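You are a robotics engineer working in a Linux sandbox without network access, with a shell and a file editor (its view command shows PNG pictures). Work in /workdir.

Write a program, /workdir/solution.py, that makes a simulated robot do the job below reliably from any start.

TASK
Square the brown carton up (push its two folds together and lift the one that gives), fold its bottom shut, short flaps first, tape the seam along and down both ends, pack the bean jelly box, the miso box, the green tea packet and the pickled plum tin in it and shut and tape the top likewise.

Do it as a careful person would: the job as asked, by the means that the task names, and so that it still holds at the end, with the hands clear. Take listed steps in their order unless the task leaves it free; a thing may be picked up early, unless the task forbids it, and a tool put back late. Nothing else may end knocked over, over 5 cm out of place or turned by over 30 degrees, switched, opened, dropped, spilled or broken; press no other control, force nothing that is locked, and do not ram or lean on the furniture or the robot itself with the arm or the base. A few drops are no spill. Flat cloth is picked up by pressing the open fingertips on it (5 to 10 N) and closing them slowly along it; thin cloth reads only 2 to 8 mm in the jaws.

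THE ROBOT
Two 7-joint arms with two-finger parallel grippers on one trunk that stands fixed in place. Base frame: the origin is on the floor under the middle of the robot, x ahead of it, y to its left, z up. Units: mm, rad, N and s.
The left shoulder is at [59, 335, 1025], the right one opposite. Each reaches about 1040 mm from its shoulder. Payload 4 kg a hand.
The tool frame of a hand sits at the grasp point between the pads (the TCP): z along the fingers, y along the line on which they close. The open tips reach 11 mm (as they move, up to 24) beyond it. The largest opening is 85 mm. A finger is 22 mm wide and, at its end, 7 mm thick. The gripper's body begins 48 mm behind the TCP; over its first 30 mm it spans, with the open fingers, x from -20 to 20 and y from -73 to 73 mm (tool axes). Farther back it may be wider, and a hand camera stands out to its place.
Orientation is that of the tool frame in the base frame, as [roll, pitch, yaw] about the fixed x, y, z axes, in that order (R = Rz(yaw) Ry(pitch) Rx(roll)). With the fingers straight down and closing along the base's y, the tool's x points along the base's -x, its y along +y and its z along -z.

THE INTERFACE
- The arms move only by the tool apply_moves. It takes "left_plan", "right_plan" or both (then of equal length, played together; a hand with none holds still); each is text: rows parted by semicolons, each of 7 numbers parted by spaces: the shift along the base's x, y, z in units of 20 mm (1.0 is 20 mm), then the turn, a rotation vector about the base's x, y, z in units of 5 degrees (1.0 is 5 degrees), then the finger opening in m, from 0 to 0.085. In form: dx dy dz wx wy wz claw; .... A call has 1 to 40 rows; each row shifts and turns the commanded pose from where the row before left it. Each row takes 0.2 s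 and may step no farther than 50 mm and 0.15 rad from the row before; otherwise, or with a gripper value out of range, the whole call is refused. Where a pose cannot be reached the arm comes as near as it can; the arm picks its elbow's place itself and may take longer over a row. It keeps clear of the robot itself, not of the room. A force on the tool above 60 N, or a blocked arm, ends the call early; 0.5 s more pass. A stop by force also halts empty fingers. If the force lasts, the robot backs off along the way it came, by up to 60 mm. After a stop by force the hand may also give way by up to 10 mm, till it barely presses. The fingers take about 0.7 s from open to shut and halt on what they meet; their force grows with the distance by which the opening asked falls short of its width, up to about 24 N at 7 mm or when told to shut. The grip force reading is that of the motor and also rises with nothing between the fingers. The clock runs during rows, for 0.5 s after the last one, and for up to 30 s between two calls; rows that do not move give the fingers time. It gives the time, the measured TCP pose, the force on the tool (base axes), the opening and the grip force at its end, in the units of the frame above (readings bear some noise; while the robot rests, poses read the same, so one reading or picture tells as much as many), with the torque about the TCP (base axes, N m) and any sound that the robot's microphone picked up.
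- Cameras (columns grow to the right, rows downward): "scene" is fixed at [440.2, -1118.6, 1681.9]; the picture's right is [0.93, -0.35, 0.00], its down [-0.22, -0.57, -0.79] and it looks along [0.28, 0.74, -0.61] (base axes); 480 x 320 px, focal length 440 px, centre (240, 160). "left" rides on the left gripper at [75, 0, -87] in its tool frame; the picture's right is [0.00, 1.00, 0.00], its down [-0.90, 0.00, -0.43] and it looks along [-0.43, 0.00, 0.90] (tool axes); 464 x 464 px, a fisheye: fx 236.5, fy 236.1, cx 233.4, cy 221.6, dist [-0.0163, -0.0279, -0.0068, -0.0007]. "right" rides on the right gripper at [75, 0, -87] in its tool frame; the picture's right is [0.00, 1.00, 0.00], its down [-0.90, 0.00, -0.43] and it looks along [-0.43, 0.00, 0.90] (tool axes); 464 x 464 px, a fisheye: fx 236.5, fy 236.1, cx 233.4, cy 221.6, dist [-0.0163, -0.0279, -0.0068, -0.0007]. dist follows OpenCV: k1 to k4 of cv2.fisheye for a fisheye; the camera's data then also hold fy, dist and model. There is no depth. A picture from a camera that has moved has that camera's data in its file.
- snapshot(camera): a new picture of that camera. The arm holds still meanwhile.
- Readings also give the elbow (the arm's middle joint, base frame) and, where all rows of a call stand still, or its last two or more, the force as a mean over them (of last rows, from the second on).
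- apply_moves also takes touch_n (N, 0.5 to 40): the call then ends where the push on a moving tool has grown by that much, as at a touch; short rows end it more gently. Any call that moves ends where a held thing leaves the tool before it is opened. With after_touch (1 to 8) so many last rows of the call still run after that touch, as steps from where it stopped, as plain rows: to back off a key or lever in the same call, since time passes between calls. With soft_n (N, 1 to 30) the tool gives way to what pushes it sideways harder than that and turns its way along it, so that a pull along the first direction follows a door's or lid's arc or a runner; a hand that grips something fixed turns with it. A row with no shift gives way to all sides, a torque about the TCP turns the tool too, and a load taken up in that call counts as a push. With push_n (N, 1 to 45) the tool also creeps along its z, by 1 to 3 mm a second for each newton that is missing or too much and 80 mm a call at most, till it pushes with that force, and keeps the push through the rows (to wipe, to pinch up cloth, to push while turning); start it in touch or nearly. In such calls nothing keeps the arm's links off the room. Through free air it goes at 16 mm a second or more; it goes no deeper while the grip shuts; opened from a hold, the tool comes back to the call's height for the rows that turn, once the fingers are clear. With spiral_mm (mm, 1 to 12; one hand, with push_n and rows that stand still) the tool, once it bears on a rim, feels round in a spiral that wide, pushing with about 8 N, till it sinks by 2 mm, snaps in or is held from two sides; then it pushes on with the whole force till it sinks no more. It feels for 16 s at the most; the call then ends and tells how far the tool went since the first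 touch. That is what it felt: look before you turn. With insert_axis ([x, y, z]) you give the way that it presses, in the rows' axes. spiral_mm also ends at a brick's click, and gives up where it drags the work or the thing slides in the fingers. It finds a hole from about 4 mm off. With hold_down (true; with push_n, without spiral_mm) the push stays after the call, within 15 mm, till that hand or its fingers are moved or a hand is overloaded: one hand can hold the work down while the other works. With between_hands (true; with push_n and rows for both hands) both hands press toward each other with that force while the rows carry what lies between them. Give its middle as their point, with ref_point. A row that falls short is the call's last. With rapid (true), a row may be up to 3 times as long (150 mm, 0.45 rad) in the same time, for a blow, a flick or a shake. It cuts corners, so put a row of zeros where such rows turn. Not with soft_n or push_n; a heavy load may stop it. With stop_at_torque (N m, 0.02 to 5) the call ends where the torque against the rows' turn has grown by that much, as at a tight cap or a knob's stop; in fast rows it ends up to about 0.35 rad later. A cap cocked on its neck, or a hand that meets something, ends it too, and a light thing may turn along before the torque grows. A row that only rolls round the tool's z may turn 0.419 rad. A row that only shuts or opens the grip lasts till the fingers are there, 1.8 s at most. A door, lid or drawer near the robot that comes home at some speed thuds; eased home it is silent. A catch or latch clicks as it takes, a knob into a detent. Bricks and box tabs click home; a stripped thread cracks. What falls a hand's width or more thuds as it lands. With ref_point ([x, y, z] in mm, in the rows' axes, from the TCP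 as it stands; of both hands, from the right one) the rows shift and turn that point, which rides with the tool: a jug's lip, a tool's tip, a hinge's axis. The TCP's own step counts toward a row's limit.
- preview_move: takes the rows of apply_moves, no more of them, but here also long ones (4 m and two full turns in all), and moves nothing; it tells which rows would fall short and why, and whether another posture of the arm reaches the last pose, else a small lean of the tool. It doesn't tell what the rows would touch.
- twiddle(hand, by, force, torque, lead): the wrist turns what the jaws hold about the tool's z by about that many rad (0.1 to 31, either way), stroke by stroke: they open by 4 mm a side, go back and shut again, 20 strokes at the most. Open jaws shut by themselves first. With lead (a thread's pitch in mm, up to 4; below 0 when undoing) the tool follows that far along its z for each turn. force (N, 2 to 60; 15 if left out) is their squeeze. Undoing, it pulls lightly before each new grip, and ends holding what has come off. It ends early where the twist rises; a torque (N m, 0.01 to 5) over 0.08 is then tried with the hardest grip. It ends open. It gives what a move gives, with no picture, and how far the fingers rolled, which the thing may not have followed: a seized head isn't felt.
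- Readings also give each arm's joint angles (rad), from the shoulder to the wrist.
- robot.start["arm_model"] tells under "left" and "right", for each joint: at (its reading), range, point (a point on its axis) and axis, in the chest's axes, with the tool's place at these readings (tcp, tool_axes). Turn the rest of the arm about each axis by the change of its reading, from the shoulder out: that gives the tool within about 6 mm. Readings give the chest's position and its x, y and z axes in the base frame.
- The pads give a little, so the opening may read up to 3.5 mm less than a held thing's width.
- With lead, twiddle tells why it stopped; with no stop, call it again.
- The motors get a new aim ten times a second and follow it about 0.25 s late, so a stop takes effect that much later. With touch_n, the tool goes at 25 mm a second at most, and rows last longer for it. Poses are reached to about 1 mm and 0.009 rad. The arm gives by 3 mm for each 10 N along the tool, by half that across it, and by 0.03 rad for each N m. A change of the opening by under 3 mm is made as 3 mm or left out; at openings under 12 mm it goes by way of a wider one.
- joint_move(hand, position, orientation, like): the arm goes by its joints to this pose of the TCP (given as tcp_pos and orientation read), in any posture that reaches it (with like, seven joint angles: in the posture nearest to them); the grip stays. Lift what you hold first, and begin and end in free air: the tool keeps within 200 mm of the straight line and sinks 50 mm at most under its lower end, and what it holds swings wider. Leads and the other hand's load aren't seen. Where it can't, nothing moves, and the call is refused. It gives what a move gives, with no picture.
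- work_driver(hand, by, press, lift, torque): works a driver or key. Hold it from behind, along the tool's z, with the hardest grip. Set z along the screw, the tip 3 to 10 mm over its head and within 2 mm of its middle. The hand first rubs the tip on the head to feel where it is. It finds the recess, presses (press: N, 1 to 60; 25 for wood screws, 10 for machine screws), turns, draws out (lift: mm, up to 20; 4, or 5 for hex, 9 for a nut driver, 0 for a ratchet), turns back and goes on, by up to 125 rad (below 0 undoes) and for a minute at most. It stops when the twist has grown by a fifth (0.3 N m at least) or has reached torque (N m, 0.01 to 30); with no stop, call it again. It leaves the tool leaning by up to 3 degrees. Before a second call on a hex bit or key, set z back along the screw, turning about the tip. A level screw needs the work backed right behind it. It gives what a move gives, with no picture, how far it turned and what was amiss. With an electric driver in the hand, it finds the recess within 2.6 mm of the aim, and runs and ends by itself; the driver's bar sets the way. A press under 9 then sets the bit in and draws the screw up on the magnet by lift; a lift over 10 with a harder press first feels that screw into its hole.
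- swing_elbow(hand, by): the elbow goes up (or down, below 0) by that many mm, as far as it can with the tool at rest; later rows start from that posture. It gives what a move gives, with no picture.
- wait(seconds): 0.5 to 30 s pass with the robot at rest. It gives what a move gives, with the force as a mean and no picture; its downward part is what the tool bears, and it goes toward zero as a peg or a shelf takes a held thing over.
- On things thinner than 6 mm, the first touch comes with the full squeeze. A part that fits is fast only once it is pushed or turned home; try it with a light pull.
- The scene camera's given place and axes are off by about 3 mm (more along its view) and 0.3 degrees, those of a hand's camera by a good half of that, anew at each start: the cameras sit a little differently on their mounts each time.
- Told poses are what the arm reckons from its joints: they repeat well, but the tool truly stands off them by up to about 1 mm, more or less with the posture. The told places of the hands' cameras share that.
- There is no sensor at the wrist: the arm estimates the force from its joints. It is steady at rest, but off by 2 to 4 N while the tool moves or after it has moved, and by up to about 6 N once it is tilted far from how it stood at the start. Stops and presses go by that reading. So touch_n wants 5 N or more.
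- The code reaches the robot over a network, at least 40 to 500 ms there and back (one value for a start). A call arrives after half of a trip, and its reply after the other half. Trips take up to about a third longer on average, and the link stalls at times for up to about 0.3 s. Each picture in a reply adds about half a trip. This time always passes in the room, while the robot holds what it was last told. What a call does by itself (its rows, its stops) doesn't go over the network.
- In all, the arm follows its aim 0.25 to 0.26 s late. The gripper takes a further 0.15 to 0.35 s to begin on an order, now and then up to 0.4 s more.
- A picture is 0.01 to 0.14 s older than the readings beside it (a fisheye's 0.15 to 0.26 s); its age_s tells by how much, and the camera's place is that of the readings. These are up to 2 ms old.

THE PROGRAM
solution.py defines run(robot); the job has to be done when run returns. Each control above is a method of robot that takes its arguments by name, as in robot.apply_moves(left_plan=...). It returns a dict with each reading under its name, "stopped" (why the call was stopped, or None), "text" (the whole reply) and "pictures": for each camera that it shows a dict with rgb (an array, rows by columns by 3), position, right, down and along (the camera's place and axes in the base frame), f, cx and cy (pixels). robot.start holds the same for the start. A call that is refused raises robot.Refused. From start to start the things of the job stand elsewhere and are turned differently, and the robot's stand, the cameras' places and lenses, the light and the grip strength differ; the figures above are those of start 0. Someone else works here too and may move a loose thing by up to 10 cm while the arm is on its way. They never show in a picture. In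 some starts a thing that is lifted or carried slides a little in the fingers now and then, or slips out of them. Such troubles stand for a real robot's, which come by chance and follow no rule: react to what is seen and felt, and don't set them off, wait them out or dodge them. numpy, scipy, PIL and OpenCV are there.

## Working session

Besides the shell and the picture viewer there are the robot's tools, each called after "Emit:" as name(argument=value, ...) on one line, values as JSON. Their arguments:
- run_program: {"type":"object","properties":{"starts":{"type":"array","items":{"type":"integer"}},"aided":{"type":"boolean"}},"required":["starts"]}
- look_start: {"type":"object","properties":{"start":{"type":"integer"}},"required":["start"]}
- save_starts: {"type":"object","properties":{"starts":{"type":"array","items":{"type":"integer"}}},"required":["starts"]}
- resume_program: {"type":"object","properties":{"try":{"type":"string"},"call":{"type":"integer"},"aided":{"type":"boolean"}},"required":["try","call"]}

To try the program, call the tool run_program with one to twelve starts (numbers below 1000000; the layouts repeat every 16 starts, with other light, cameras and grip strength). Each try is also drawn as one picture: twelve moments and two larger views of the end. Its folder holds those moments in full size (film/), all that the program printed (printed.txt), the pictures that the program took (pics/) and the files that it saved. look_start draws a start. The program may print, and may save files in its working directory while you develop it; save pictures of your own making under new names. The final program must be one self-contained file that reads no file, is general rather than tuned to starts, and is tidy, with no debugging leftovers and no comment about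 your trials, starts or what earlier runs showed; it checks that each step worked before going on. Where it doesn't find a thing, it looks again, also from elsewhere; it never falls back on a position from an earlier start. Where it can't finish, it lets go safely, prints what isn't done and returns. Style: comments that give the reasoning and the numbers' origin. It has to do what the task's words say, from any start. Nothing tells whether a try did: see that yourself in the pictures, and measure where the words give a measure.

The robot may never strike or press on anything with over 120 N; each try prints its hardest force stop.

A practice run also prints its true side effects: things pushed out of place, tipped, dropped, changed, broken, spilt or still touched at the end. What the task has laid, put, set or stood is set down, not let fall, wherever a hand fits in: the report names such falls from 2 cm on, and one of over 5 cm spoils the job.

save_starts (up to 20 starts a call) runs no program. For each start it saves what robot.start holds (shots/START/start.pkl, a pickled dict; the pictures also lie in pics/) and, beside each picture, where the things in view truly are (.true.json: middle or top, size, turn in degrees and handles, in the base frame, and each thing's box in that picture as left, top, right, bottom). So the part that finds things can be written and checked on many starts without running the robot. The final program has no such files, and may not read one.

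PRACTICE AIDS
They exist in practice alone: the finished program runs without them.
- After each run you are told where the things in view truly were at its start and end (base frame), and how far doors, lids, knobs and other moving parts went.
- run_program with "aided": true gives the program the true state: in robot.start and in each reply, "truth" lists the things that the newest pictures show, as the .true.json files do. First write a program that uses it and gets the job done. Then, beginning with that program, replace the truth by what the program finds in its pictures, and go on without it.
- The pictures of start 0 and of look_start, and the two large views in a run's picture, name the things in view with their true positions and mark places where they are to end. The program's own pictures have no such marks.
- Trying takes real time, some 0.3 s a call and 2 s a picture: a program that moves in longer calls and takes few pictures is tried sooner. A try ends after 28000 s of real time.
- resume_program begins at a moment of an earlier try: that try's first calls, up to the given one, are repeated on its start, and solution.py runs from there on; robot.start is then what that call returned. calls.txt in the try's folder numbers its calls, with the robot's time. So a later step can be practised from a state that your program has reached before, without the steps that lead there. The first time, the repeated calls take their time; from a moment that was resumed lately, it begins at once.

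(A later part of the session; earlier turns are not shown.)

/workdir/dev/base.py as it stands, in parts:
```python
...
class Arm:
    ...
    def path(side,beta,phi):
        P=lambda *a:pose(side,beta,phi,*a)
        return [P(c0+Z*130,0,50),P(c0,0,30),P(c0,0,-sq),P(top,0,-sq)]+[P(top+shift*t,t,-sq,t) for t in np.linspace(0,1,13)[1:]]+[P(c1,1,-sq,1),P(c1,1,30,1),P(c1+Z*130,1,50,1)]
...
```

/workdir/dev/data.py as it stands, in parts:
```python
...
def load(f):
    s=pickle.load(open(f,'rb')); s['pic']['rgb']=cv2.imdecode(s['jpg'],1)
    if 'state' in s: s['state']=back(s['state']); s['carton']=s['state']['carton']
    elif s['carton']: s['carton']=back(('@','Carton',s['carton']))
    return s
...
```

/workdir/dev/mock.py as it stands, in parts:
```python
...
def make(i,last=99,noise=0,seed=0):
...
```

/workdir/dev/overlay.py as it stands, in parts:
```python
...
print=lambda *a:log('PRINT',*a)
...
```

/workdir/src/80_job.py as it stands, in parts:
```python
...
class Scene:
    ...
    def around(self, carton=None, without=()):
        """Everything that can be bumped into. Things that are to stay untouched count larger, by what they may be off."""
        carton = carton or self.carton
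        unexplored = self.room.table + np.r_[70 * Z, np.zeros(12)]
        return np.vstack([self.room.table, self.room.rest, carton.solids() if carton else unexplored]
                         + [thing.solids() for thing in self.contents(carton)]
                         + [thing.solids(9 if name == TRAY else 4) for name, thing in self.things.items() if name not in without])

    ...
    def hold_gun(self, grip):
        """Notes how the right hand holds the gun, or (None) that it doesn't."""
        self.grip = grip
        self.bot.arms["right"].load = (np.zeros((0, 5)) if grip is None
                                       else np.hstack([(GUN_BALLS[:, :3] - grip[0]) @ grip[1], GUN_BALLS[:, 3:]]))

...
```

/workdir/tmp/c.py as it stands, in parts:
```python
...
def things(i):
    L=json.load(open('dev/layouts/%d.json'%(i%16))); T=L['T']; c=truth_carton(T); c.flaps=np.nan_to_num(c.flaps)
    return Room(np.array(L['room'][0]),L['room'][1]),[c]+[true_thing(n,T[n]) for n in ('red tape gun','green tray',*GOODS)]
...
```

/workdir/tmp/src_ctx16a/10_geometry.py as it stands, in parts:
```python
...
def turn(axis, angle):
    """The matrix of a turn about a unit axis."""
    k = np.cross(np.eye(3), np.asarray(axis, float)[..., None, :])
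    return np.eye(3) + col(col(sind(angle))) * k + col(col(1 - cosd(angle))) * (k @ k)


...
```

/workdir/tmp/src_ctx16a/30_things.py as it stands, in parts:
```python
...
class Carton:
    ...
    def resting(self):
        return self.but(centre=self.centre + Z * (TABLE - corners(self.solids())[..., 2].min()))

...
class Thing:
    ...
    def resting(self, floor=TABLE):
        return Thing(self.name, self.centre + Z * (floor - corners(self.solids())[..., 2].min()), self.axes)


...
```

```bash
cd /workdir && cat src/50_motion.py; cat dev/overlay.py
```

```text
# ---------------------------------------------------------------------------------------
# Moving
# ---------------------------------------------------------------------------------------

class Bot:
    """The robot, with its last readings and the poses that its hands were last told."""

    def __init__(self, robot):
        self.robot, self.last, self.heard = robot, robot.start, []
        self.carrying, self.random = set(), np.random.default_rng(0)
        self.trail = []     # the rows since the hands last began something, each as poses by hand
        self.arms = {h: Arm(robot.start, h) for h in HANDS}
        self.told = {h: Pose(self.place(h), self.tool(h), min(85.0, self.gap(h))) for h in HANDS}

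    def place(self, hand):
        return np.array(self.last[hand + "_tcp_pos"], float)

    def tool(self, hand):
        return Rotation.from_euler("xyz", self.last[hand + "_orientation"]).as_matrix()

    def gap(self, hand):
        return float(self.last[hand + "_finger_gap"])

    def force(self, hand):
        return np.array(self.last[hand + "_force"], float)

    def joints(self, hand):
        return np.array(self.last[hand + "_joint angles"], float)

    def balls(self, hand, loaded=True):
        balls = self.arms[hand].balls(self.joints(hand), self.gap(hand))
        return balls if loaded else balls[:len(balls) - len(self.arms[hand].load)]

    def call(self, control, **arguments):
        self.last = {**self.last, **getattr(self.robot, control)(**arguments)}
        self.heard += re.findall(r"rip|snap", " ".join(re.findall(r"heard:.*", self.last["text"])))    # the tape's sounds
        for hand in self.carrying:
            if self.gap(hand) < 12 or re.search(r"(%s hand\)|^[^(]*): the held thing left" % hand, self.last["stopped"] or ""):
                self.halted()
                self.carrying, self.trail = set(), []
                raise Slipped("it slipped out of the fingers")

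    def halted(self):
        """After a stop the robot goes on from where the hands are."""
        self.told = {h: Pose(self.place(h), self.tool(h), self.told[h].gap) for h in HANDS}

    def go(self, ways, step=20.0, angle=0.1, **options):
        """Takes the hands through lists of poses together, in rows of at most step mm and angle rad.

        Tells whether a touch that was asked for ended the move; any other stop is Trouble.
        """
        rows, last = [], {h: self.told[h] for h in ways}
        for poses in zip(*ways.values()):
            poses = dict(zip(ways, poses))
            lines = {h: between((last[h].place, last[h].tool), (p.place, p.tool), step, angle) for h, p in poses.items()}
            parts = max(n for n, _ in lines.values())
            rows += [{h: Pose(*lines[h][1](t), np.interp(t, (0, 1), (last[h].gap, p.gap))) for h, p in poses.items()}
                     for t in np.linspace(0, 1, parts + 1)[1:]]
            last = poses
        while rows:
            self.call("apply_moves", **{h + "_plan": self.write(h, [row[h] for row in rows[:40]]) for h in ways}, **options)
            stop = re.search(r"(stopped in|out of reach.*?|fell short.*?) row (\d+).*", self.last["text"])
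            done = int(stop.group(2)) if stop else 40
            self.trail, rows = self.trail + rows[:done], rows[done:]
            if stop or self.last["stopped"]:
                self.halted()
                if "as much as was asked" in self.last["text"]:
                    return True
                # Card that leaves two open tips is taken for a lost load and ends the call too: then go on.
                if "the held thing left" not in self.last["text"]:
                    raise Stopped("a move was stopped: %s" % (self.last["stopped"] or "out of reach"))
                rows = rows or self.trail[-1:]
        return False

    def retreat(self):
        """Takes the hands back along the way that they came; if that is blocked by now, back along their fingers."""
        trail, self.trail = self.trail[::-1], []
        # After a jam the last rows lie beyond where the hands have got.
        off = [max(norm(self.place(h) - pose.place) for h, pose in row.items()) for row in trail] + [np.inf]
        trail = trail[next((k + 1 for k in range(len(trail)) if off[k] < off[k + 1]), 0):]
        for hands, rows in itertools.groupby(trail, key=tuple):
            rows = list(rows)
            self.carrying -= {h for h in hands if any(row[h].gap for row in rows)}
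            if self.go({h: [row[h] for row in rows] for h in hands}, 45, 0.14, touch_n=25):
                for hand in {h for row in trail for h in row if self.told[h].place[2] < TABLE + 350}:
                    self.go({hand: [self.told[hand].back(80) + Z * 40]}, touch_n=25)
                break
        self.trail = []

    def write(self, hand, poses):
        """Poses as the text of rows, in the interface's units, within its limits of 50 mm and 0.15 rad."""
        rows = []
        for pose in poses:
            told = self.told[hand]
            shift, spin = pose.place - told.place, rotvec(pose.tool @ told.tool.T)
            shift, spin = shift * min(1, 49 / (norm(shift) + 1e-9)), spin * min(1, 0.148 / (norm(spin) + 1e-9))
            rows.append(" ".join("%.5f" % n for n in (*shift / 20, *np.degrees(spin) / 5, pose.gap / 1000)))
            self.told[hand] = Pose(told.place + shift, Rotation.from_rotvec(spin).as_matrix() @ told.tool, pose.gap)
        return ";".join(rows)

    def play(self, plan, *stages, shift=None, gap=None, only=None, **options):
        """Plays stages of a plan; if given, with a correction to each hand's places, another opening, or one hand only."""
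        ways = {h: [(p if gap is None else p.opened(gap)) + (shift or {}).get(h, 0) for p in way]
                for h, way in plan.poses(*stages).items() if only in (None, h)}
        return self.go(ways, **options)

    def grip(self, **gaps):
        self.go({h: [self.told[h].opened(gap)] for h, gap in gaps.items()})

    def begin(self, plan, solids):
        """Brings the hands to a plan's first poses, in the postures that it needs."""
        first, self.trail = {h: way[0] for h, way in plan.poses(plan.stages[0]).items() if h not in plan.busy}, []
        gaps = {h: p.gap for h, p in first.items() if abs(p.gap - self.told[h].gap) > 3}
        if gaps:
            self.grip(**gaps)
        for attempt in range(7):
            if attempt == 2 and len(first) == 2:    # each hand is in the other one's way
                coming = {h: np.vstack([self.balls(h), self.arms[h].balls(plan.joints[h][0], self.gap(h))]) for h in HANDS}
                asides = [(clear_of, coming[OTHER[h]], plan_aside, h, self.told[h], solids) for h in HANDS]
                self.begin(best_plan(self, "make way", asides), solids)
            for hand in list(first)[::(1, -1)[attempt % 2]]:
                route = find_route(self.arms[hand], self.joints(hand), plan.joints[hand][0], self.gap(hand),
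                                   solids, self.balls(OTHER[hand]), attempt)
                if route and self.travel(hand, route, first[hand], 1 / (1 + attempt / 2)):
                    del first[hand]
                self.trail = []
            if not first:
                self.trail = [{h: self.told[h] for h in plan.ways}]
                return
        raise NoWay("no free way for the arms")

    def travel(self, hand, route, end, stride):
        """Tells whether the arm kept to the route. joint_move finds no long ways, so it gets strides of some rad."""
        def pose(q):
            place, tool = (a[0] for a in self.arms[hand].forward(q[None])[:2])
            return end if np.allclose(q, route[-1]) else Pose(place, tool, end.gap)

        for start, goal in zip(route, route[1:]):
            stops = np.linspace(start, goal, int(np.abs(goal - start).max() / stride) + 2)
            for before, q in zip(stops, stops[1:]):
                aimed = pose(q).opened(self.told[hand].gap)
                try:
                    self.call("joint_move", hand=hand, position=aimed.place.tolist(), like=q.tolist(),
                              orientation=Rotation.from_matrix(aimed.tool).as_euler("xyz").tolist())
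                    if self.last["stopped"]:
                        self.halted()
                        raise Stopped("an arm was stopped on its way: %s" % self.last["stopped"])
                    self.told[hand] = aimed
                except self.robot.Refused:
                    # Rows can do what joint_move won't; if they fall short, there is another route from there.
                    with contextlib.suppress(Stopped):
                        self.go({hand: [pose(p).opened(aimed.gap) for p in np.linspace(before, q, 7)[1:]]}, 35, 0.12)
                if np.abs(self.joints(hand) - q).max() > 0.35 or norm(self.told[hand].place - aimed.place) > 1:
                    return False
        return True


# ================= DEV OVERLAY =================
import pickle, time, json, base64, traceback
np.set_printoptions(precision=1, suppress=True, linewidth=220)
_log=open('log.txt','w') if not globals().get('MOCK') else None
def log(*a):
    s=' '.join(str(x) for x in a)
    if _log: _log.write(s+'\n'); _log.flush()
    else: LOG.append(s)
A=lambda *a:np.array(a,float)
_call=Bot.call
def call(self,control,**kw):
    q0=np.round(self.joints(kw['hand']),2).tolist() if 'hand' in kw else 0
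    try: _call(self,control,**kw)
    except Slipped: self.n+=1; log('   SLIPPED at call',self.n,control,self.last['stopped'],{h:(self.place(h),self.gap(h)) for h in HANDS}); raise
    except Exception as e: log('   REFUSED',control,str(e)[:60],kw.get('hand'),q0,np.round(kw.get('like',0),2).tolist()); raise
    self.n=getattr(self,'n',0)+1
    known=('clock','left_','right_','chest','left joints','right joints','stops so far')
    ex=' | '.join(l.split('; the commanded')[0] for l in self.last['text'].split('\n') if l and not l.startswith(known))
    if control=='joint_move':
        e=np.abs(self.joints(kw['hand'])-kw['like']).max()
        if e>.35 or self.last['stopped']: log('   jm',kw['hand'],'off by %.2f'%e,q0,np.round(kw['like'],2).tolist(),np.round(self.joints(kw['hand']),2).tolist(),ex[:150])
    elif control=='apply_moves': self.ex=getattr(self,'ex','')+ex
Bot.call=call
_go=Bot.go
def drift(b):
    now={t['name']:A(*t['centre']) for t in b.last.get('truth',[]) if t['name'].endswith(' wall')}; old=getattr(b,'walls',{}); c=b.job.carton
    d=[now[n]-old[n] for n in now if n in old]; b.walls=now
    fl=[int(t['now']) for t in b.last.get('truth',[]) if 'flap' in t['name'] and 3<t.get('now',0)<89] if b.tag in('fold','edge') else ''
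    return (' C%s'%np.round(max(d,key=norm)@c.axes).astype(int) if d and c and b.k in(5,6,7,15,16,17) and max(map(norm,d))>2.5 else '')+(' fl%s'%fl if fl else '')
def go(self,ways,*a,**kw):
    self.ex=''
    try: return _go(self,ways,*a,**kw)
    finally:
        if VERBOSE and (getattr(self,'tag','') not in('','near','leave') or self.ex or max(norm(self.place(h)-ways[h][-1].place) for h in ways)>3): log('  %3d %5.0f %-9s'%(self.n,self.last['clock'],getattr(self,'tag','')[:9]),' '.join('%s e%s F%s g%.0f%s'%(h[0].upper(),np.round(self.place(h)-ways[h][-1].place).astype(int),np.round(self.force(h)).astype(int),self.gap(h),self.qd.get(h,'')) for h in ways),drift(self),self.ex.replace('heard: ','').replace(', ',' ')[:130])
        self.tag=''; self.qd={}
Bot.go=go; Bot.qd={}; Bot.tag=""
_play=Bot.play
def play(self,plan,*st,**kw):
    st=[s_ for s_ in st if s_ in plan.stages]
    if not st: return False
    if len(st)>1 and set(st[:-1])&set(FILM):
        for s_ in st: r=play(self,plan,s_,**kw)
        return r
    self.tag='+'.join(st); r=_play(self,plan,*st,**kw)
    k=max(i for i,s in enumerate(plan.stages) if s in st)
    for h in [kw['only']] if kw.get('only') else plan.ways:
        d=np.abs(self.joints(h)-plan.joints[h][k]).max()
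        if d>.25: log('      joints of',h,'off plan by %.2f'%d,np.round(self.joints(h),2).tolist(),np.round(plan.joints[h][k],2).tolist())
    if set(st)&set(FILM): self.job.film(st)
    return r
Bot.play=play
def explain(p,bot):
    out=[]; name=lambda k:next(s for s in p.stages[k:] if s)+str(k)
    if not p.best:
        for h,way in p.ways.items():
            arm=bot.arms[h]; sc=np.minimum(1,np.min([arm.stretch(q.place+q.press,q.tool) for q in way],0)); t=[h,'reach',int((sc>.05).sum())]
            for k in range(len(way)):
                al=np.flatnonzero(sc>.05)
                if not len(al): break
                c,r,w=p.placed(arm,h,k,al); v=(distance(c,p.solids[k])-r)/w; sc[al]=np.minimum(sc[al],v.min(1)); n=int((sc>.05).sum())
                if n<.6*len(al):
                    i=v.min(1).argmax(); j=v[i].argmin(); t+=[name(k),n,'b%s s%d'%(arm.hand(way[k].gap)[j,:3].astype(int),np.argmin([distance(c[i,j][None],x[None])[0] for x in p.solids[k]]))]
            out.append(' '.join(map(str,t)))
        return ' ; '.join(out)
    B={}
    for h,way in p.ways.items():
        arm=bot.arms[h]; i=p.best[h]; B[h]=[]
        for k,q in enumerate(way):
            c,sz=arm.body(p.joints[h][k][None],q.gap); c=c[0]; B[h].append((c,sz)); v=(distance(c,p.solids[k])-sz[:,0])/sz[:,1]; j=v.argmin()
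            bn=lambda j:'link%d'%j if j<len(LINKS) else str(arm.hand(q.gap)[j-len(LINKS),:3].astype(int))
            out+=[(v[j],'%s %s %s s%d'%(h[0],name(k),bn(j),np.argmin([distance(c[j][None],x[None])[0] for x in p.solids[k]]))),(arm.stretch((q.place+q.press)[i],q.tool[i]),h[0]+' reach '+name(k)),(arm.ease(p.joints[h][k][None],h in p.through)[0],h[0]+' ease '+name(k)+str(np.round(p.joints[h][k],1)))]
            still=([bot.balls(OTHER[h])]+[b for f,b in p.other.items() if f<=k])[-1]
            if len(p.ways)==1 and still is not None:
                v=(distance_to_balls(c,still)-8-sz[:,0])/sz[:,1]; out.append((v.min(),'%s still %s %s'%(h[0],name(k),bn(v.argmin()))))
    if len(B)==2:
        for k,((c,s_),(d,t)) in enumerate(zip(B['left'],B['right'])):
            v=(cdist(c,d)-s_[:,:1]-t[:,0]-8)/np.maximum(s_[:,1:],t[:,1]); i,j=np.unravel_index(v.argmin(),v.shape); out.append((v.min(),'apart %s %s-%s'%(name(k),'link%d'%i if i<8 else bot.arms['left'].hand(p.ways['left'][k].gap)[i-8,:3].astype(int),'link%d'%j if j<8 else bot.arms['right'].hand(p.ways['right'][k].gap)[j-8,:3].astype(int))))
    seen=set(); r=[]
    for v,t in sorted(out):
        key=t[:5] if t.split()[1] in('reach','ease','still') or t.startswith('apart') else t[0]
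        if key not in seen and len(r)<3 and v<1: seen.add(key); r.append('%.2f %s'%(v,t))
    return ' ; '.join(r)
_choose=Plan.choose
def choose(self,bot):
    _choose(self,bot); t='%.2f'%self.score if self.best else 'reach'
    if self.parent or self.count>1000: bot.tried[-1]+='>'+t; bot.plans[-1]=max(self,bot.plans[-1],key=lambda p:p.merit)
    else: bot.tried.append(t); bot.plans.append(self)
    return self
Plan.choose=choose
_best=best_plan
def best_plan(bot,what,plans,*a):
    bot.tried=[]; bot.plans=[]; t=time.time()
    try: p=_best(bot,what,plans,*a)
    except Trouble:
        log(' PLAN FAIL',what,bot.tried)
        for q in bot.plans[:6]: log('      why:',explain(q,bot))
        raise
    d=lambda h:(lambda z:'%s az%d ln%d'%(h[0],bearing(-z),np.degrees(np.arccos(-z[2]))))(p.ways[h][len(p.stages)//2].tool[p.best[h]][:,2])
    if what!='stand back' or p.score<.7: log(' plan',what,'=%.2f'%p.score,' '.join(bot.tried),'%.0fs'%(time.time()-t),[d(h) for h in p.ways])
    if p.score<.7: log('      why:',explain(p,bot))
    bot.plan=p; return p
def record(self,cam):
    b=self.bot; b.cur={t['name']:t for t in b.last.get('truth',[])}
    if b.n!=b.Tn+1: b.T={}
    b.Tn=b.n; b.T.update(b.cur)
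    pickle.dump(dict(n=b.n,cam=cam,step=self.stepname,pic={k:v for k,v in b.last['pictures'][cam].items() if k!='rgb'},jpg=cv2.imencode('.png',b.last['pictures'][cam]['rgb'])[1],truth=b.cur,
        q={h:b.joints(h) for h in HANDS},gap={h:b.gap(h) for h in HANDS},state=state(self)),open('shot%03d.pkl'%b.n,'wb')); return b.cur
def snap(self,cam): self.bot.call('snapshot',camera=cam); return record(self,cam)
_view=Scene.view
def view(self,hand): v=_view(self,hand); record(self,hand); return v
Scene.view=view
def flaps_text(T):
    return ' '.join('%s=%g'%(''.join(w[:2] for w in n.split()[2:]),t['now']) for n,t in T.items() if 'now' in t and (n.endswith('left wall') or 'flap' in n and abs(t['now'])>.9))
def film(self,st):
    T=snap(self,'scene'); c=truth_carton(T); o=''
    if c is not None:
        c=renamed(c,self.carton); d=(c.centre-self.carton.centre)@self.carton.axes; o='off %s %s'%(np.round(d).astype(int),np.round(np.degrees(rotvec(self.carton.axes.T@c.axes))).astype(int))
    log('      ##',flaps_text(T),o)
Job.film=film
def truth_carton(T,old=None):
    from scipy.optimize import least_squares
    P={n[13:]:t for n,t in T.items() if n.startswith('brown carton ') and 'pivot' in t}; names=('front','left','back','right')
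    if len(P)<3 or not any('wall' in n for n in P) or not any('flap' in n for n in P): return None
    w=next(n for n in P if 'wall' in n); skew=P[w]['now']; skew=180-skew if w=='back wall' else skew
    flaps=np.array([[P.get('%s %s flap'%(n,m),{}).get('now',np.nan) for n in names] for m in('bottom','top')],float)
    def res(x):
        c=Carton(x[:3],Rotation.from_rotvec(x[3:]).as_matrix(),skew); r=[]
        for n,t in P.items():
            i=names.index(n.split()[0]); mid,out,_,_=c.wall(i)
            if 'wall' in n: r+=[mid+out*CARD/2-t['centre'],(-c.axes[:,2]-t['axis'])*100]
            else:
                e=int('top' in n); r+=[c.flap(i,e)[0]+out*CARD/2-t['pivot'],(np.cross(out,c.axes[:,2])*(2*e-1)-t['axis'])*100]
        return np.concatenate(r)
    up=-unit(A(*P[w]['axis'])); o=np.cross(up,[.3,.5,.81])
    f=min((least_squares(res,np.r_[P[w]['centre'],rotvec(frame(up,turn(up,a)@o))],max_nfev=15) for a in(0,120,240)),key=lambda f:f.cost)
    if np.abs(f.fun).max()>4: log('   truth fit residual',np.abs(f.fun).max())
    return Carton(f.x[:3],Rotation.from_rotvec(f.x[3:]).as_matrix(),skew,flaps)
def renamed(c,old):
    """the same carton in the naming nearest to old"""
    best=None
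    for sa,su in itertools.product((1,-1),repeat=2):
        al,up=c.axes[:,0]*sa,c.axes[:,2]*su; ax=np.column_stack([al,np.cross(up,al),up]); f=c.flaps[::su]
        f=f[:,[0 if sa*su>0 else 2,1 if sa>0 else 3,2 if sa*su>0 else 0,3 if sa>0 else 1]]
        o=Carton(c.centre,ax,c.skew if su>0 else 180-c.skew,f); s=np.trace(ax.T@old.axes)
        if best is None or s>best[0]: best=s,o
    o=best[1]; o.flaps=np.where(np.isnan(o.flaps),old.flaps,o.flaps); return o
def change(a,b): return norm(a.centre-b.centre),np.degrees(norm(rotvec(a.axes@b.axes.T)))
def true_thing(name,t):
    c=A(*t['centre'])
    return Thing(GUN if 'gun' in name else TRAY if 'tray' in name else name,c,turn(Z,t['yaw'])@turn(Y,t['tilt']))
def vs_truth(self,t):
    T=self.bot.T; I=lambda v:np.round(v).astype(int)
    if t.name=='carton':
        c=truth_carton(T)
        if c is None: return '(no truth)',0
        c=renamed(c,t); e=t.centre-c.centre; a=np.degrees(norm(rotvec(t.axes@c.axes.T))); df=np.abs(np.clip(c.flaps,-5,90)-np.clip(t.flaps,-5,90)).max()
        return 'err %s %.0fdeg skew %.1f/%.1f'%(I(e),a,t.skew,c.skew)+(' flaps %s/%s'%(I(t.flaps).tolist(),I(c.flaps).tolist()) if df>5 else ''),max(norm(e)/4.5,a/2,abs(t.skew-c.skew)/2,df/8)
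    x=T.get({GUN:'red tape gun',TRAY:'green tray'}.get(t.name,t.name))
    if not x: return '(no truth)',0
    e=t.centre-x['centre']; a=wrap(bearing(t.axes[:,0])-x['yaw'],360 if t.name==GUN else .01 if t.name==TIN else 180)
    return 'err %s %.0fdeg tilt %g'%(I(e),a,x['tilt']),max(norm(e)/4.5,abs(a)/3)
_find=find
def find(*a):
    t,f=_find(*a); JOB[0].bot.fit='%.2f/%.0f/%.1f'%(f.support,f.worth,f.grasp)
    if not f.convincing(): log('      unconvincing',t.name,'call',JOB[0].bot.n,JOB[0].bot.fit,vs_truth(JOB[0],t)[0])
    return t,f
JOB=[]
def watch(name,which):
    f=getattr(Scene,name)
    def g(self,*a,**k):
        old=which(self,*a); r=f(self,*a,**k); t=which(self,*a); txt,bad=vs_truth(self,t); d=change(t,old)
        if bad>1 or d[0]>6 or d[1]>3 or name=='see_flaps': log('   %s%s %s call %d moved %.0fmm %.0fdeg %s %s'%('!!'*int(bad>2),name,t.name,self.bot.n,*d,txt,self.bot.fit))
        return r
    setattr(Scene,name,g)
def held_gun(self,*a):
    b=self.bot; ax=b.tool('right')@self.grip[1].T; return Thing(GUN,b.place('right')-ax@self.grip[0],ax)
_grip=Scene.see_grip
def see_grip(self):
    r=_grip(self); t=self.bot.T.get('red tape gun'); g=self.grip
    log('   grip call %d place %s slant %.0f stayed %s centre err %s'%(self.bot.n,g[0],np.degrees(np.arctan2(-g[1][2,2],g[1][0,2])),r,t and np.round((held_gun(self).centre-t['centre'])@held_gun(self).axes))); return r
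_survey=Scene.survey
def survey(self):
    _survey(self); r=self.room; log('room',r.corner,r.yaw,self.greys)
    for t in [self.carton,*self.things.values()]:
        txt,bad=vs_truth(self,t)
        if bad>1: log('   survey',t.name,txt)
if not MOCK:
    watch('see_carton',lambda s,*a:s.carton); watch('see_flaps',lambda s,*a:s.carton); watch('see_thing',lambda s,n,*a:s.things[n]); Scene.see_grip=see_grip; Scene.survey=survey
def state(job):
    def plain(o):
        if isinstance(o,(Carton,Thing,Room,Pose)): return ('@',type(o).__name__,plain(o.__dict__))
        if isinstance(o,dict): return {k:plain(v) for k,v in o.items()}
        return o
    return plain({**{k:v for k,v in job.__dict__.items() if k not in('bot','folds')},'_told':job.bot.told,'_carry':job.bot.carrying,'_n':job.bot.n})
def restore(job,s):
    def back(o):
        if isinstance(o,tuple) and len(o)==3 and isinstance(o[0],str) and o[0]=='@':
            x=object.__new__(globals()[o[1]]); x.__dict__.update(back(o[2])); return x
        if isinstance(o,dict): return {k:back(v) for k,v in o.items()}
        return o
    s=back(s); b=job.bot; b.told,b.carrying,b.n=s.pop('_told'),s.pop('_carry'),s.pop('_n'); job.__dict__.update(s); job.hold_gun(s.get('grip'))
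_init,_steps,_run=Job.__init__,Job.steps,run
def init(job,robot):
    first=0
    if RESUME: first,s,start=pickle.loads(base64.b64decode(RESUME)); robot.start.update(start)
    _init(job,robot); b=job.bot; b.n=0; b.job=job; b.T={}; b.Tn=-1; b.fit=''; b.first=first; JOB[:]=[job]; job.stepname=''
    if RESUME: restore(job,s)
def save(job,k,name=None):
    if not MOCK: pickle.dump((k,state(job),{x:job.bot.robot.start[x] for x in('arm_model','chest position','chest axes')}),open('state%02d.pkl'%(name or k),'wb'))
AFTER={}
def steps(job):
    def wrapped(k,name,step):
        def f():
            b=job.bot; again=job.stepname==name and getattr(b,'k',-1)==k; b.k=k
            if not again: save(job,k)
            log('== %d %s  call %d  t=%.0f%s'%(k,name,b.n,b.last['clock'],' AGAIN'*again)); job.stepname=name
            try: step()
            except Exception as e:
                log('FAILED',k,name,'call',b.n,repr(e)[:200],'' if isinstance(e,Trouble) else traceback.format_exc()[-700:]); b.fails=getattr(b,'fails',0)+1; save(job,k,50+b.fails)
                if MOCK: raise RuntimeError
                raise
            if k==1: log('   spot',job.spot,job.seam)
            if k in AFTER and not MOCK: AFTER[k](job)
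        return name,f
    return [wrapped(k,*s) for k,s in enumerate(_steps(job))][job.bot.first:LAST+1]
Job.__init__,Job.steps=init,steps
print=lambda *a:log('PRINT',*a)
def run(robot):
    try: _run(robot)
    except Exception:
        if not MOCK: log('CRASH',traceback.format_exc()[-500:])
        return
    job=JOB[0]; b=job.bot; save(job,min(LAST,98)+1); log('== END call %d t=%.0f'%(b.n,b.last['clock']),{w:b.heard.count(w) for w in('rip','snap')})

_route=find_route
def find_route(arm,start,goal,*a):
    r=_route(arm,start,goal,*a)
    if r is None: log('   no route',np.round(start,2).tolist(),np.round(goal,2).tolist())
    return r
```

```bash
cd /workdir && cat > tmp/fallen3.py <<'E'
import sys,pickle; sys.path.insert(0,'/workdir/dev')
from mock import *
G,r=make(4,1); j=G['Job'](r); k,s,st=pickle.load(open('runs/078_start612/state51.pkl','rb')); G['restore'](j,s); j.hold_gun(None); turn,X,Y,Z=G['turn'],G['X'],G['Y'],G['Z']
sh=pickle.load(open(f'runs/078_start612/shot394.pkl','rb'))
th=G['Thing']('tape gun',np.array([821,-39,992.]),turn(Z,112)@turn(Y,-21)@turn(X,-90)).resting()
j.things['tape gun']=th; j.bot.last.update({h+'_joint angles':sh['q'][h] for h in G['HANDS']})
print(j.gun_taken.centre,G['bearing'](j.gun_taken.axes[:,0]),j.carton.centre)
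for rep in range(3):
  try:
    p=G['best_plan'](j.bot,'fetch',[(G['plan_gun_fetch'],th,j.gun_taken,j.around(without=['tape gun']))]); print([round(float(d[p.best['right']]),2) for d in p.draws],p.cost['right'][p.best['right']])
  except Exception as e: print(e)
print('\n'.join(G['LOG']))
E
python3 tmp/fallen3.py
```

```text
[ 699.5 -435.4  769. ] -7.470383463239324 [614.3 -11.3 793.7]
no way to fetch
no way to fetch
no way to fetch
 PLAN FAIL fetch ['reach']
      why: right reach 0
 PLAN FAIL fetch ['reach']
      why: right reach 0
 PLAN FAIL fetch ['reach']
      why: right reach 0
```

```bash
cd /workdir && cp -r src tmp/src_ctx17a && python3 dev/build.py && python3 -c "import ast;ast.parse(open('solution.py').read())"
```

```text
(no output)
```

Emit:
run_program(starts=[611,619,816,817,818,821,823,824,826,828,829,831], aided=true)

```text
start 611: the program ran to its end; ended at 1209 s after 451 calls; force stops 0; side effects: none; picture: runs/080_start611/film.png
truly, at the start (base frame, mm): brown carton middle [414.0, -622.0, 742.0], turned -150.0 degrees; bean jelly box middle [642.0, -309.0, 758.0], turned -26.0 degrees; brown carton inside top [391.0, -584.0, 818.0], turned -150.0 degrees; miso box middle [572.0, -361.0, 764.0], turned -26.0 degrees; green tea packet middle [535.0, -435.0, 762.0], turned -26.0 degrees; pickled plum tin middle [638.0, -443.0, 765.0], turned -26.0 degrees; brown carton left bottom flap middle [401.0, -531.0, 748.0], turned to 0.0 degrees (shut 90.0, open 0.0); brown carton front bottom flap middle [369.0, -545.0, 742.0], turned to 0.0 degrees (shut 90.0, open 0.0); brown carton left wall middle [444.0, -604.0, 748.0], turned to 2.0 degrees (shut 90.0, open 0.0); brown carton left top flap middle [487.0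, -678.0, 748.0], turned to 0.0 degrees (shut 90.0, open 0.0); brown carton back bottom flap middle [240.0, -621.0, 751.0], turned to 0.0 degrees (shut 90.0, open 0.0); brown carton front top flap middle [459.0, -699.0, 742.0], turned to 0.0 degrees (shut 90.0, open 0.0); brown carton back wall middle [284.0, -698.0, 751.0], turned to 178.0 degrees (shut 90.0, open 0.0); brown carton right bottom flap middle [211.0, -642.0, 744.0], turned to -0.0 degrees (shut 90.0, open 0.0); brown carton back top flap middle [329.0, -775.0, 751.0], turned to 0.0 degrees (shut 90.0, open 0.0); green tray middle [606.0, -383.0, 747.0], turned -26.0 degrees
truly, at the end (base frame, mm): brown carton middle [407.0, -489.0, 792.0], turned -17.0 degrees; red tape gun middle [121.0, -921.0, 769.0], turned -52.0 degrees; brown carton front top flap middle [396.0, -525.0, 843.0], turned to 90.3 degrees (shut 90.0, open 0.0); brown carton left top flap middle [311.0, -542.0, 839.0], turned to 90.0 degrees (shut 90.0, open 0.0); yellow t-shirt middle [126.0, -1198.0, 772.0], its own corners (two of the hem, then the upper outer ends) [[177.0, -1137.0, 741.0], [132.0, -1195.0, 741.0], [21.0, -1162.0, 741.0], [218.0, -1212.0, 741.0]], the middle of its top edge [49.0, -1240.0, 745.0], 20% lying open; brown carton left wall middle [275.0, -529.0, 792.0], turned to 92.0 degrees (shut 90.0, open 0.0); brown carton back top flap middle [368.0, -598.0, 843.0], turned to 90.1 degrees (shut 90.0, open 0.0); brown carton right top flap middle [453.0, -581.0, 839.0], turned to 90.0 degrees (shut 90.0, open 0.0); brown carton back wall middle [357.0, -634.0, 792.0], turned to 88.0 degrees (shut 90.0, open 0.0); green tray middle [606.0, -383.0, 747.0], turned -26.0 degrees
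truly, parts that move: brown carton left bottom flap turns from 90 (shut) to 0 (open) degrees: 0 at the start, -1.3 to 117 on the way, 89.7 at the end; brown carton front bottom flap turns from 90 (shut) to 0 (open) degrees: 0 at the start, -0.1 to 90.5 on the way, 90 at the end; brown carton left wall turns from 90 (shut) to 0 (open) degrees: 2 at the start, 2 to 135.1 on the way, 92 at the end; brown carton left top flap turns from 90 (shut) to 0 (open) degrees: 0 at the start, 0 to 99 on the way, 90 at the end; brown carton back bottom flap turns from 90 (shut) to 0 (open) degrees: 0 at the start, 0 to 90.4 on the way, 90 at the end; brown carton front top flap turns from 90 (shut) to 0 (open) degrees: 0 at the start, -3.1 to 90.4 on the way, 90.3 at the end; brown carton back wall turns from 90 (shut) to 0 (open) degrees: 178 at the start, 45 to 178 on the way, 88 at the end; brown carton right bottom flap turns from 90 (shut) to 0 (open) degrees: -0 at the start, -0 to 116.9 on the way, 89.7 at the end

start 619: the program ran to its end; ended at 1336 s after 453 calls; force stops 0; side effects: none; picture: runs/080_start619/film.png
truly, at the start (base frame, mm): brown carton middle [640.0, 409.0, 742.0], turned -53.0 degrees; bean jelly box middle [482.0, 620.0, 758.0], turned -47.0 degrees; brown carton inside top [604.0, 382.0, 818.0], turned -53.0 degrees; miso box middle [397.0, 596.0, 764.0], turned -47.0 degrees; green tea packet middle [337.0, 540.0, 762.0], turned -47.0 degrees; pickled plum tin middle [431.0, 496.0, 765.0], turned -47.0 degrees; green tray middle [422.0, 564.0, 747.0], turned -47.0 degrees; brown carton left wall middle [619.0, 437.0, 748.0], turned to 2.0 degrees (shut 90.0, open 0.0); brown carton left bottom flap middle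 [551.0, 386.0, 748.0], turned to 0.0 degrees (shut 90.0, open 0.0); brown carton left top flap middle [687.0, 488.0, 748.0], turned to 0.0 degrees (shut 90.0, open 0.0); tea towel middle [539.0, 798.0, 757.0], its own corners [[476.0, 915.0, 741.0], [522.0, 830.0, 741.0], [527.0, 655.0, 741.0], [652.0, 831.0, 741.0]], 30% lying open; brown carton front bottom flap middle [569.0, 355.0, 742.0], turned to 0.0 degrees (shut 90.0, open 0.0); brown carton front top flap middle [711.0, 462.0, 742.0], turned to 0.0 degrees (shut 90.0, open 0.0); brown carton back wall middle [730.0, 289.0, 751.0], turned to 178.0 degrees (shut 90.0, open 0.0)
truly, at the end (base frame, mm): brown carton middle [601.0, 200.0, 792.0], turned 153.0 degrees; green tea packet middle [579.0, 295.0, 805.0], turned -27.0 degrees; brown carton right top flap middle [569.0, 303.0, 840.0], turned to 88.2 degrees (shut 90.0, open 0.0); brown carton back top flap middle [654.0, 311.0, 866.0], turned to 52.4 degrees (shut 90.0, open 0.0); brown carton front top flap middle [615.0, 227.0, 866.0], turned to 52.5 degrees (shut 90.0, open 0.0); red tape gun middle [837.0, 128.0, 769.0], turned 32.0 degrees; brown carton right wall middle [534.0, 320.0, 792.0], turned to 88.5 degrees (shut 90.0, open 0.0); brown carton left wall middle [734.0, 218.0, 792.0], turned to 88.5 degrees (shut 90.0, open 0.0); brown carton left top flap middle [699.0, 235.0, 840.0], turned to 88.2 degrees (shut 90.0, open 0.0); brown carton back wall middle [667.0, 338.0, 792.0], turned to 91.5 degrees (shut 90.0, open 0.0); brown carton right bottom flap middle [569.0, 303.0, 745.0], turned to 89.7 degrees (shut 90.0, open 0.0); brown carton back bottom flap middle [650.0, 304.0, 742.0], turned to 90.0 degrees (shut 90.0, open 0.0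); green tray middle [422.0, 564.0, 747.0], turned -47.0 degrees; yellow t-shirt middle [1198.0, 126.0, 772.0], its own corners (two of the hem, then the upper outer ends) [[1137.0, 177.0, 741.0], [1195.0, 132.0, 741.0], [1162.0, 21.0, 741.0], [1212.0, 218.0, 741.0]], the middle of its top edge [1240.0, 49.0, 745.0], 20% lying open
truly, parts that move: brown carton left wall turns from 90 (shut) to 0 (open) degrees: 2 at the start, 2 to 135 on the way, 88.5 at the end; brown carton left bottom flap turns from 90 (shut) to 0 (open) degrees: 0 at the start, 0 to 116.9 on the way, 89.7 at the end; brown carton left top flap turns from 90 (shut) to 0 (open) degrees: 0 at the start, -0.7 to 102.9 on the way, 88.2 at the end; brown carton front bottom flap turns from 90 (shut) to 0 (open) degrees: 0 at the start, 0 to 90.5 on the way, 90 at the end; brown carton front top flap turns from 90 (shut) to 0 (open) degrees: 0 at the start, -0.5 to 90.5 on the way, 52.5 at the end; brown carton back wall turns from 90 (shut) to 0 (open) degrees: 178 at the start, 45 to 178 on the way, 91.5 at the end; brown carton back bottom flap turns from 90 (shut) to 0 (open) degrees: 0 at the start, 0 to 90.3 on the way, 90 at the end; brown carton right bottom flap turns from 90 (shut) to 0 (open) degrees: -0 at the start, -0 to 115.5 on the way, 89.7 at the end

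start 816: the program ran to its end; ended at 662 s after 247 calls; force stops 0; side effects: none; picture: runs/080_start816/film.png
truly, at the start (base frame, mm): bean jelly box middle [735.0, 153.0, 758.0], turned -95.0 degrees; brown carton inside top [680.0, -75.0, 818.0], turned -108.0 degrees; miso box middle [661.0, 199.0, 764.0], turned -95.0 degrees; green tea packet middle [580.0, 206.0, 762.0], turned -95.0 degrees; pickled plum tin middle [609.0, 107.0, 765.0], turned -95.0 degrees; brown carton back bottom flap middle [592.0, -204.0, 751.0], turned to 0.0 degrees (shut 90.0, open 0.0); brown carton right bottom flap middle [585.0, -238.0, 744.0], turned to -0.0 degrees (shut 90.0, open 0.0); brown carton back wall middle [677.0, -231.0, 751.0], turned to 178.0 degrees (shut 90.0, open 0.0); brown carton front bottom flap middle [638.0, -61.0, 742.0], turned to 0.0 degrees (shut 90.0, open 0.0); brown carton left bottom flap middle [652.0, -29.0, 748.0], turned to 0.0 degrees (shut 90.0, open 0.0); green tray middle [654.0, 160.0, 747.0], turned -95.0 degrees; brown carton left wall middle [733.0, -55.0, 748.0], turned to 2.0 degrees (shut 90.0, open 0.0); brown carton back top flap middle [761.0, -258.0, 751.0], turned to 0.0 degrees (shut 90.0, open 0.0); brown carton front top flap middle [807.0, -116.0, 742.0], turned to 0.0 degrees (shut 90.0, open 0.0); brown carton left top flap middle [814.0, -81.0, 748.0], turned to 0.0 degrees (shut 90.0, open 0.0); red tape gun middle [709.0, -487.0, 769.0], turned 15.0 degrees
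truly, at the end (base frame, mm): brown carton middle [552.0, -212.0, 792.0], turned 131.0 degrees; bean jelly box middle [735.0, 153.0, 758.0], turned -95.0 degrees; miso box middle [661.0, 199.0, 764.0], turned -95.0 degrees; green tea packet middle [580.0, 206.0, 762.0], turned -95.0 degrees; pickled plum tin middle [609.0, 107.0, 765.0], turned -95.0 degrees; brown carton back top flap middle [666.0, -109.0, 881.0], turned to -0.1 degrees (shut 90.0, open 0.0); brown carton back wall middle [665.0, -109.0, 792.0], turned to 91.4 degrees (shut 90.0, open 0.0); brown carton right top flap middle [536.0, -76.0, 877.0], turned to 0.7 degrees (shut 90.0, open 0.0); brown carton back bottom flap middle [637.0, -134.0, 742.0], turned to 90.1 degrees (shut 90.0, open 0.0); brown carton left top flap middle [682.0, -245.0, 877.0], turned to 0.0 degrees (shut 90.0, open 0.0); brown carton front top flap middle [552.0, -212.0, 881.0], turned to -0.1 degrees (shut 90.0, open 0.0); brown carton right wall middle [535.0, -76.0, 792.0], turned to 88.6 degrees (shut 90.0, open 0.0); brown carton right bottom flap middle [561.0, -104.0, 746.0], turned to 89.8 degrees (shut 90.0, open 0.0); brown carton left wall middle [682.0, -245.0, 792.0], turned to 88.6 degrees (shut 90.0, open 0.0); brown carton left bottom flap middle [656.0, -217.0, 746.0], turned to 89.8 degrees (shut 90.0, open 0.0); green tray middle [654.0, 160.0, 747.0], turned -95.0 degrees
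truly, parts that move: brown carton back bottom flap turns from 90 (shut) to 0 (open) degrees: 0 at the start, -0.5 to 90.5 on the way, 90.1 at the end; brown carton right bottom flap turns from 90 (shut) to 0 (open) degrees: -0 at the start, -0.2 to 116 on the way, 89.8 at the end; brown carton back wall turns from 90 (shut) to 0 (open) degrees: 178 at the start, 45 to 178 on the way, 91.4 at the end; brown carton front bottom flap turns from 90 (shut) to 0 (open) degrees: 0 at the start, -0.2 to 90.3 on the way, 90.1 at the end; brown carton left bottom flap turns from 90 (shut) to 0 (open) degrees: 0 at the start, 0 to 115.9 on the way, 89.8 at the end; brown carton left wall turns from 90 (shut) to 0 (open) degrees: 2 at the start, 2 to 135 on the way, 88.6 at the end; brown carton back top flap turns from 90 (shut) to 0 (open) degrees: 0 at the start, -1.3 to 2.5 on the way, -0.1 at the end; brown carton front top flap turns from 90 (shut) to 0 (open) degrees: 0 at the start, -0.6 to 3.5 on the way, -0.1 at the end

start 817: the program ran to its end; ended at 1158 s after 450 calls; force stops 0; side effects: none; picture: runs/080_start817/film.png
truly, at the start (base frame, mm): brown carton middle [666.0, -105.0, 742.0], turned -104.0 degrees; bean jelly box middle [635.0, 127.0, 758.0], turned 168.0 degrees; brown carton inside top [623.0, -94.0, 818.0], turned -104.0 degrees; miso box middle [691.0, 195.0, 764.0], turned 168.0 degrees; green tea packet middle [708.0, 275.0, 762.0], turned 168.0 degrees; pickled plum tin middle [606.0, 258.0, 765.0], turned 168.0 degrees; brown carton back bottom flap middle [545.0, -230.0, 751.0], turned to 0.0 degrees (shut 90.0, open 0.0); brown carton back wall middle [631.0, -251.0, 751.0], turned to 178.0 degrees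 (shut 90.0, open 0.0); brown carton front bottom flap middle [580.0, -84.0, 742.0], turned to 0.0 degrees (shut 90.0, open 0.0); brown carton left bottom flap middle [592.0, -51.0, 748.0], turned to 0.0 degrees (shut 90.0, open 0.0); brown carton left wall middle [675.0, -71.0, 748.0], turned to 2.0 degrees (shut 90.0, open 0.0); brown carton back top flap middle [718.0, -271.0, 751.0], turned to 0.0 degrees (shut 90.0, open 0.0); brown carton front top flap middle [753.0, -126.0, 742.0], turned to 0.0 degrees (shut 90.0, open 0.0); brown carton left top flap middle [757.0, -91.0, 748.0], turned to 0.0 degrees (shut 90.0, open 0.0); green tray middle [653.0, 207.0, 747.0], turned 168.0 degrees; red tape gun middle [692.0, -473.0, 769.0], turned 11.0 degrees
truly, at the end (base frame, mm): brown carton middle [563.0, -138.0, 792.0], turned 139.0 degrees; red tape gun middle [683.0, -482.0, 769.0], turned 13.0 degrees; brown carton right top flap middle [557.0, -30.0, 839.0], turned to 90.0 degrees (shut 90.0, open 0.0); brown carton right wall middle [528.0, -5.0, 792.0], turned to 88.2 degrees (shut 90.0, open 0.0); brown carton back top flap middle [636.0, -49.0, 843.0], turned to 90.3 degrees (shut 90.0, open 0.0); yellow t-shirt middle [885.0, -708.0, 772.0], its own corners (two of the hem, then the upper outer ends) [[879.0, -629.0, 741.0], [888.0, -702.0, 741.0], [786.0, -757.0, 741.0], [961.0, -654.0, 741.0]], the middle of its top edge [861.0, -792.0, 745.0], 20% lying open; green tray middle [653.0, 207.0, 747.0], turned 168.0 degrees; brown carton front top flap middle [588.0, -110.0, 843.0], turned to 90.2 degrees (shut 90.0, open 0.0); brown carton back wall middle [661.0, -20.0, 792.0], turned to 91.8 degrees (shut 90.0, open 0.0); brown carton left wall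 middle [696.0, -153.0, 792.0], turned to 88.2 degrees (shut 90.0, open 0.0); brown carton left top flap middle [667.0, -128.0, 839.0], turned to 90.0 degrees (shut 90.0, open 0.0)
truly, parts that move: brown carton back bottom flap turns from 90 (shut) to 0 (open) degrees: 0 at the start, -0.1 to 90.5 on the way, 90 at the end; brown carton back wall turns from 90 (shut) to 0 (open) degrees: 178 at the start, 45 to 178 on the way, 91.8 at the end; brown carton front bottom flap turns from 90 (shut) to 0 (open) degrees: 0 at the start, 0 to 90.3 on the way, 90 at the end; brown carton left bottom flap turns from 90 (shut) to 0 (open) degrees: 0 at the start, 0 to 115.6 on the way, 89.7 at the end; brown carton left wall turns from 90 (shut) to 0 (open) degrees: 2 at the start, 2 to 135 on the way, 88.2 at the end; brown carton back top flap turns from 90 (shut) to 0 (open) degrees: 0 at the start, -0.4 to 90.4 on the way, 90.3 at the end; brown carton front top flap turns from 90 (shut) to 0 (open) degrees: 0 at the start, -0.2 to 90.3 on the way, 90.2 at the end; brown carton left top flap turns from 90 (shut) to 0 (open) degrees: 0 at the start, -0.6 to 101.3 on the way, 90 at the end

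start 818: the program ran to its end; ended at 1089 s after 456 calls; force stops 0; side effects: none; picture: runs/080_start818/film.png
truly, at the start (base frame, mm): brown carton middle [657.0, -136.0, 742.0], turned -104.0 degrees; bean jelly box middle [627.0, 266.0, 758.0], turned 3.0 degrees; brown carton inside top [614.0, -125.0, 818.0], turned -104.0 degrees; miso box middle [591.0, 186.0, 764.0], turned 3.0 degrees; green tea packet middle [595.0, 104.0, 762.0], turned 3.0 degrees; pickled plum tin middle [689.0, 147.0, 765.0], turned 3.0 degrees; brown carton back bottom flap middle [535.0, -260.0, 751.0], turned to 0.0 degrees (shut 90.0, open 0.0); brown carton front bottom flap middle [571.0, -114.0, 742.0], turned to 0.0 degrees (shut 90.0, open 0.0); brown carton right bottom flap middle [531.0, -295.0, 744.0], turned to -0.0 degrees (shut 90.0, open 0.0); brown carton left bottom flap middle [583.0, -81.0, 748.0], turned to 0.0 degrees (shut 90.0, open 0.0); brown carton back wall middle [622.0, -281.0, 751.0], turned to 178.0 degrees (shut 90.0, open 0.0); brown carton right wall middle [613.0, -315.0, 744.0], turned to 2.0 degrees (shut 90.0, open 0.0); brown carton left wall middle [666.0, -101.0, 748.0], turned to 2.0 degrees (shut 90.0, open 0.0); green tray middle [631.0, 184.0, 747.0], turned 3.0 degrees; brown carton back top flap middle [708.0, -302.0, 751.0], turned to 0.0 degrees (shut 90.0, open 0.0); brown carton right top flap middle [696.0, -335.0, 744.0], turned to -0.0 degrees (shut 90.0, open 0.0)
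truly, at the end (base frame, mm): brown carton middle [561.0, -186.0, 792.0], turned 137.0 degrees; red tape gun middle [694.0, -487.0, 769.0], turned 0.0 degrees; brown carton right top flap middle [559.0, -77.0, 839.0], turned to 90.0 degrees (shut 90.0, open 0.0); brown carton right wall middle [530.0, -51.0, 792.0], turned to 87.4 degrees (shut 90.0, open 0.0); brown carton back top flap middle [635.0, -98.0, 843.0], turned to 90.3 degrees (shut 90.0, open 0.0); brown carton left wall middle [692.0, -205.0, 792.0], turned to 87.4 degrees (shut 90.0, open 0.0); green tray middle [631.0, 184.0, 747.0], turned 3.0 degrees; brown carton left top flap middle [664.0, -180.0, 839.0], turned to 90.0 degrees (shut 90.0, open 0.0); brown carton front top flap middle [587.0, -159.0, 843.0], turned to 90.2 degrees (shut 90.0, open 0.0); yellow t-shirt middle [885.0, -708.0, 772.0], its own corners (two of the hem, then the upper outer ends) [[879.0, -629.0, 741.0], [888.0, -702.0, 741.0], [786.0, -757.0, 741.0], [961.0, -654.0, 741.0]], the middle of its top edge [861.0, -792.0, 745.0], 20% lying open; brown carton back wall middle [661.0, -70.0, 792.0], turned to 92.6 degrees (shut 90.0, open 0.0)
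truly, parts that move: brown carton back bottom flap turns from 90 (shut) to 0 (open) degrees: 0 at the start, 0 to 90.5 on the way, 90 at the end; brown carton front bottom flap turns from 90 (shut) to 0 (open) degrees: 0 at the start, 0 to 90.4 on the way, 90 at the end; brown carton right bottom flap turns from 90 (shut) to 0 (open) degrees: -0 at the start, -0.2 to 116.7 on the way, 89.7 at the end; brown carton left bottom flap turns from 90 (shut) to 0 (open) degrees: 0 at the start, -0.1 to 116.4 on the way, 89.7 at the end; brown carton back wall turns from 90 (shut) to 0 (open) degrees: 178 at the start, 45 to 178 on the way, 92.6 at the end; brown carton right wall turns from 90 (shut) to 0 (open) degrees: 2 at the start, 2 to 135 on the way, 87.4 at the end; brown carton left wall turns from 90 (shut) to 0 (open) degrees: 2 at the start, 2 to 135 on the way, 87.4 at the end; brown carton back top flap turns from 90 (shut) to 0 (open) degrees: 0 at the start, -1.3 to 90.4 on the way, 90.3 at the end

start 821: the program ran to its end; ended at 1106 s after 448 calls; force stops 0; side effects: none; picture: runs/080_start821/film.png
truly, at the start (base frame, mm): bean jelly box middle [723.0, 153.0, 758.0], turned -90.0 degrees; brown carton inside top [642.0, -86.0, 818.0], turned -82.0 degrees; miso box middle [646.0, 194.0, 764.0], turned -90.0 degrees; green tea packet middle [564.0, 195.0, 762.0], turned -90.0 degrees; pickled plum tin middle [601.0, 98.0, 765.0], turned -90.0 degrees; brown carton back bottom flap middle [619.0, -241.0, 751.0], turned to 0.0 degrees (shut 90.0, open 0.0); brown carton right bottom flap middle [627.0, -275.0, 744.0], turned to -0.0 degrees (shut 90.0, open 0.0); brown carton front bottom flap middle [598.0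, -92.0, 742.0], turned to 0.0 degrees (shut 90.0, open 0.0); brown carton left bottom flap middle [597.0, -57.0, 748.0], turned to 0.0 degrees (shut 90.0, open 0.0); green tray middle [641.0, 154.0, 747.0], turned -90.0 degrees; brown carton back wall middle [707.0, -229.0, 751.0], turned to 178.0 degrees (shut 90.0, open 0.0); brown carton right wall middle [712.0, -264.0, 744.0], turned to 2.0 degrees (shut 90.0, open 0.0); brown carton left wall middle [681.0, -46.0, 748.0], turned to 2.0 degrees (shut 90.0, open 0.0); brown carton back top flap middle [795.0, -217.0, 751.0], turned to 0.0 degrees (shut 90.0, open 0.0); brown carton right top flap middle [796.0, -252.0, 744.0], turned to -0.0 degrees (shut 90.0, open 0.0); brown carton front top flap middle [774.0, -68.0, 742.0], turned to 0.0 degrees (shut 90.0, open 0.0)
truly, at the end (base frame, mm): brown carton middle [559.0, -183.0, 792.0], turned 135.0 degrees; red tape gun middle [722.0, -472.0, 769.0], turned -13.0 degrees; brown carton right top flap middle [561.0, -74.0, 839.0], turned to 90.0 degrees (shut 90.0, open 0.0); brown carton right wall middle [533.0, -48.0, 792.0], turned to 87.9 degrees (shut 90.0, open 0.0); brown carton left wall middle [691.0, -207.0, 792.0], turned to 87.9 degrees (shut 90.0, open 0.0); brown carton left top flap middle [663.0, -181.0, 839.0], turned to 90.0 degrees (shut 90.0, open 0.0); green tray middle [641.0, 154.0, 747.0], turned -90.0 degrees; brown carton back top flap middle [638.0, -98.0, 843.0], turned to 90.3 degrees (shut 90.0, open 0.0); brown carton front top flap middle [587.0, -156.0, 843.0], turned to 90.3 degrees (shut 90.0, open 0.0); yellow t-shirt middle [886.0, -708.0, 772.0], its own corners (two of the hem, then the upper outer ends) [[879.0,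 -629.0, 741.0], [888.0, -701.0, 741.0], [786.0, -757.0, 741.0], [961.0, -653.0, 741.0]], the middle of its top edge [861.0, -792.0, 745.0], 20% lying open; brown carton back wall middle [665.0, -71.0, 792.0], turned to 92.1 degrees (shut 90.0, open 0.0)
truly, parts that move: brown carton back bottom flap turns from 90 (shut) to 0 (open) degrees: 0 at the start, 0 to 90.5 on the way, 90 at the end; brown carton right bottom flap turns from 90 (shut) to 0 (open) degrees: -0 at the start, -0 to 116.3 on the way, 89.7 at the end; brown carton front bottom flap turns from 90 (shut) to 0 (open) degrees: 0 at the start, -0.1 to 90.4 on the way, 90 at the end; brown carton left bottom flap turns from 90 (shut) to 0 (open) degrees: 0 at the start, 0 to 114.9 on the way, 89.7 at the end; brown carton back wall turns from 90 (shut) to 0 (open) degrees: 178 at the start, 45 to 178 on the way, 92.1 at the end; brown carton right wall turns from 90 (shut) to 0 (open) degrees: 2 at the start, 2 to 135 on the way, 87.9 at the end; brown carton left wall turns from 90 (shut) to 0 (open) degrees: 2 at the start, 2 to 135 on the way, 87.9 at the end; brown carton back top flap turns from 90 (shut) to 0 (open) degrees: 0 at the start, -0.6 to 90.4 on the way, 90.3 at the end

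start 823: the program ran to its end; ended at 1175 s after 447 calls; force stops 0; side effects: none; picture: runs/080_start823/film.png
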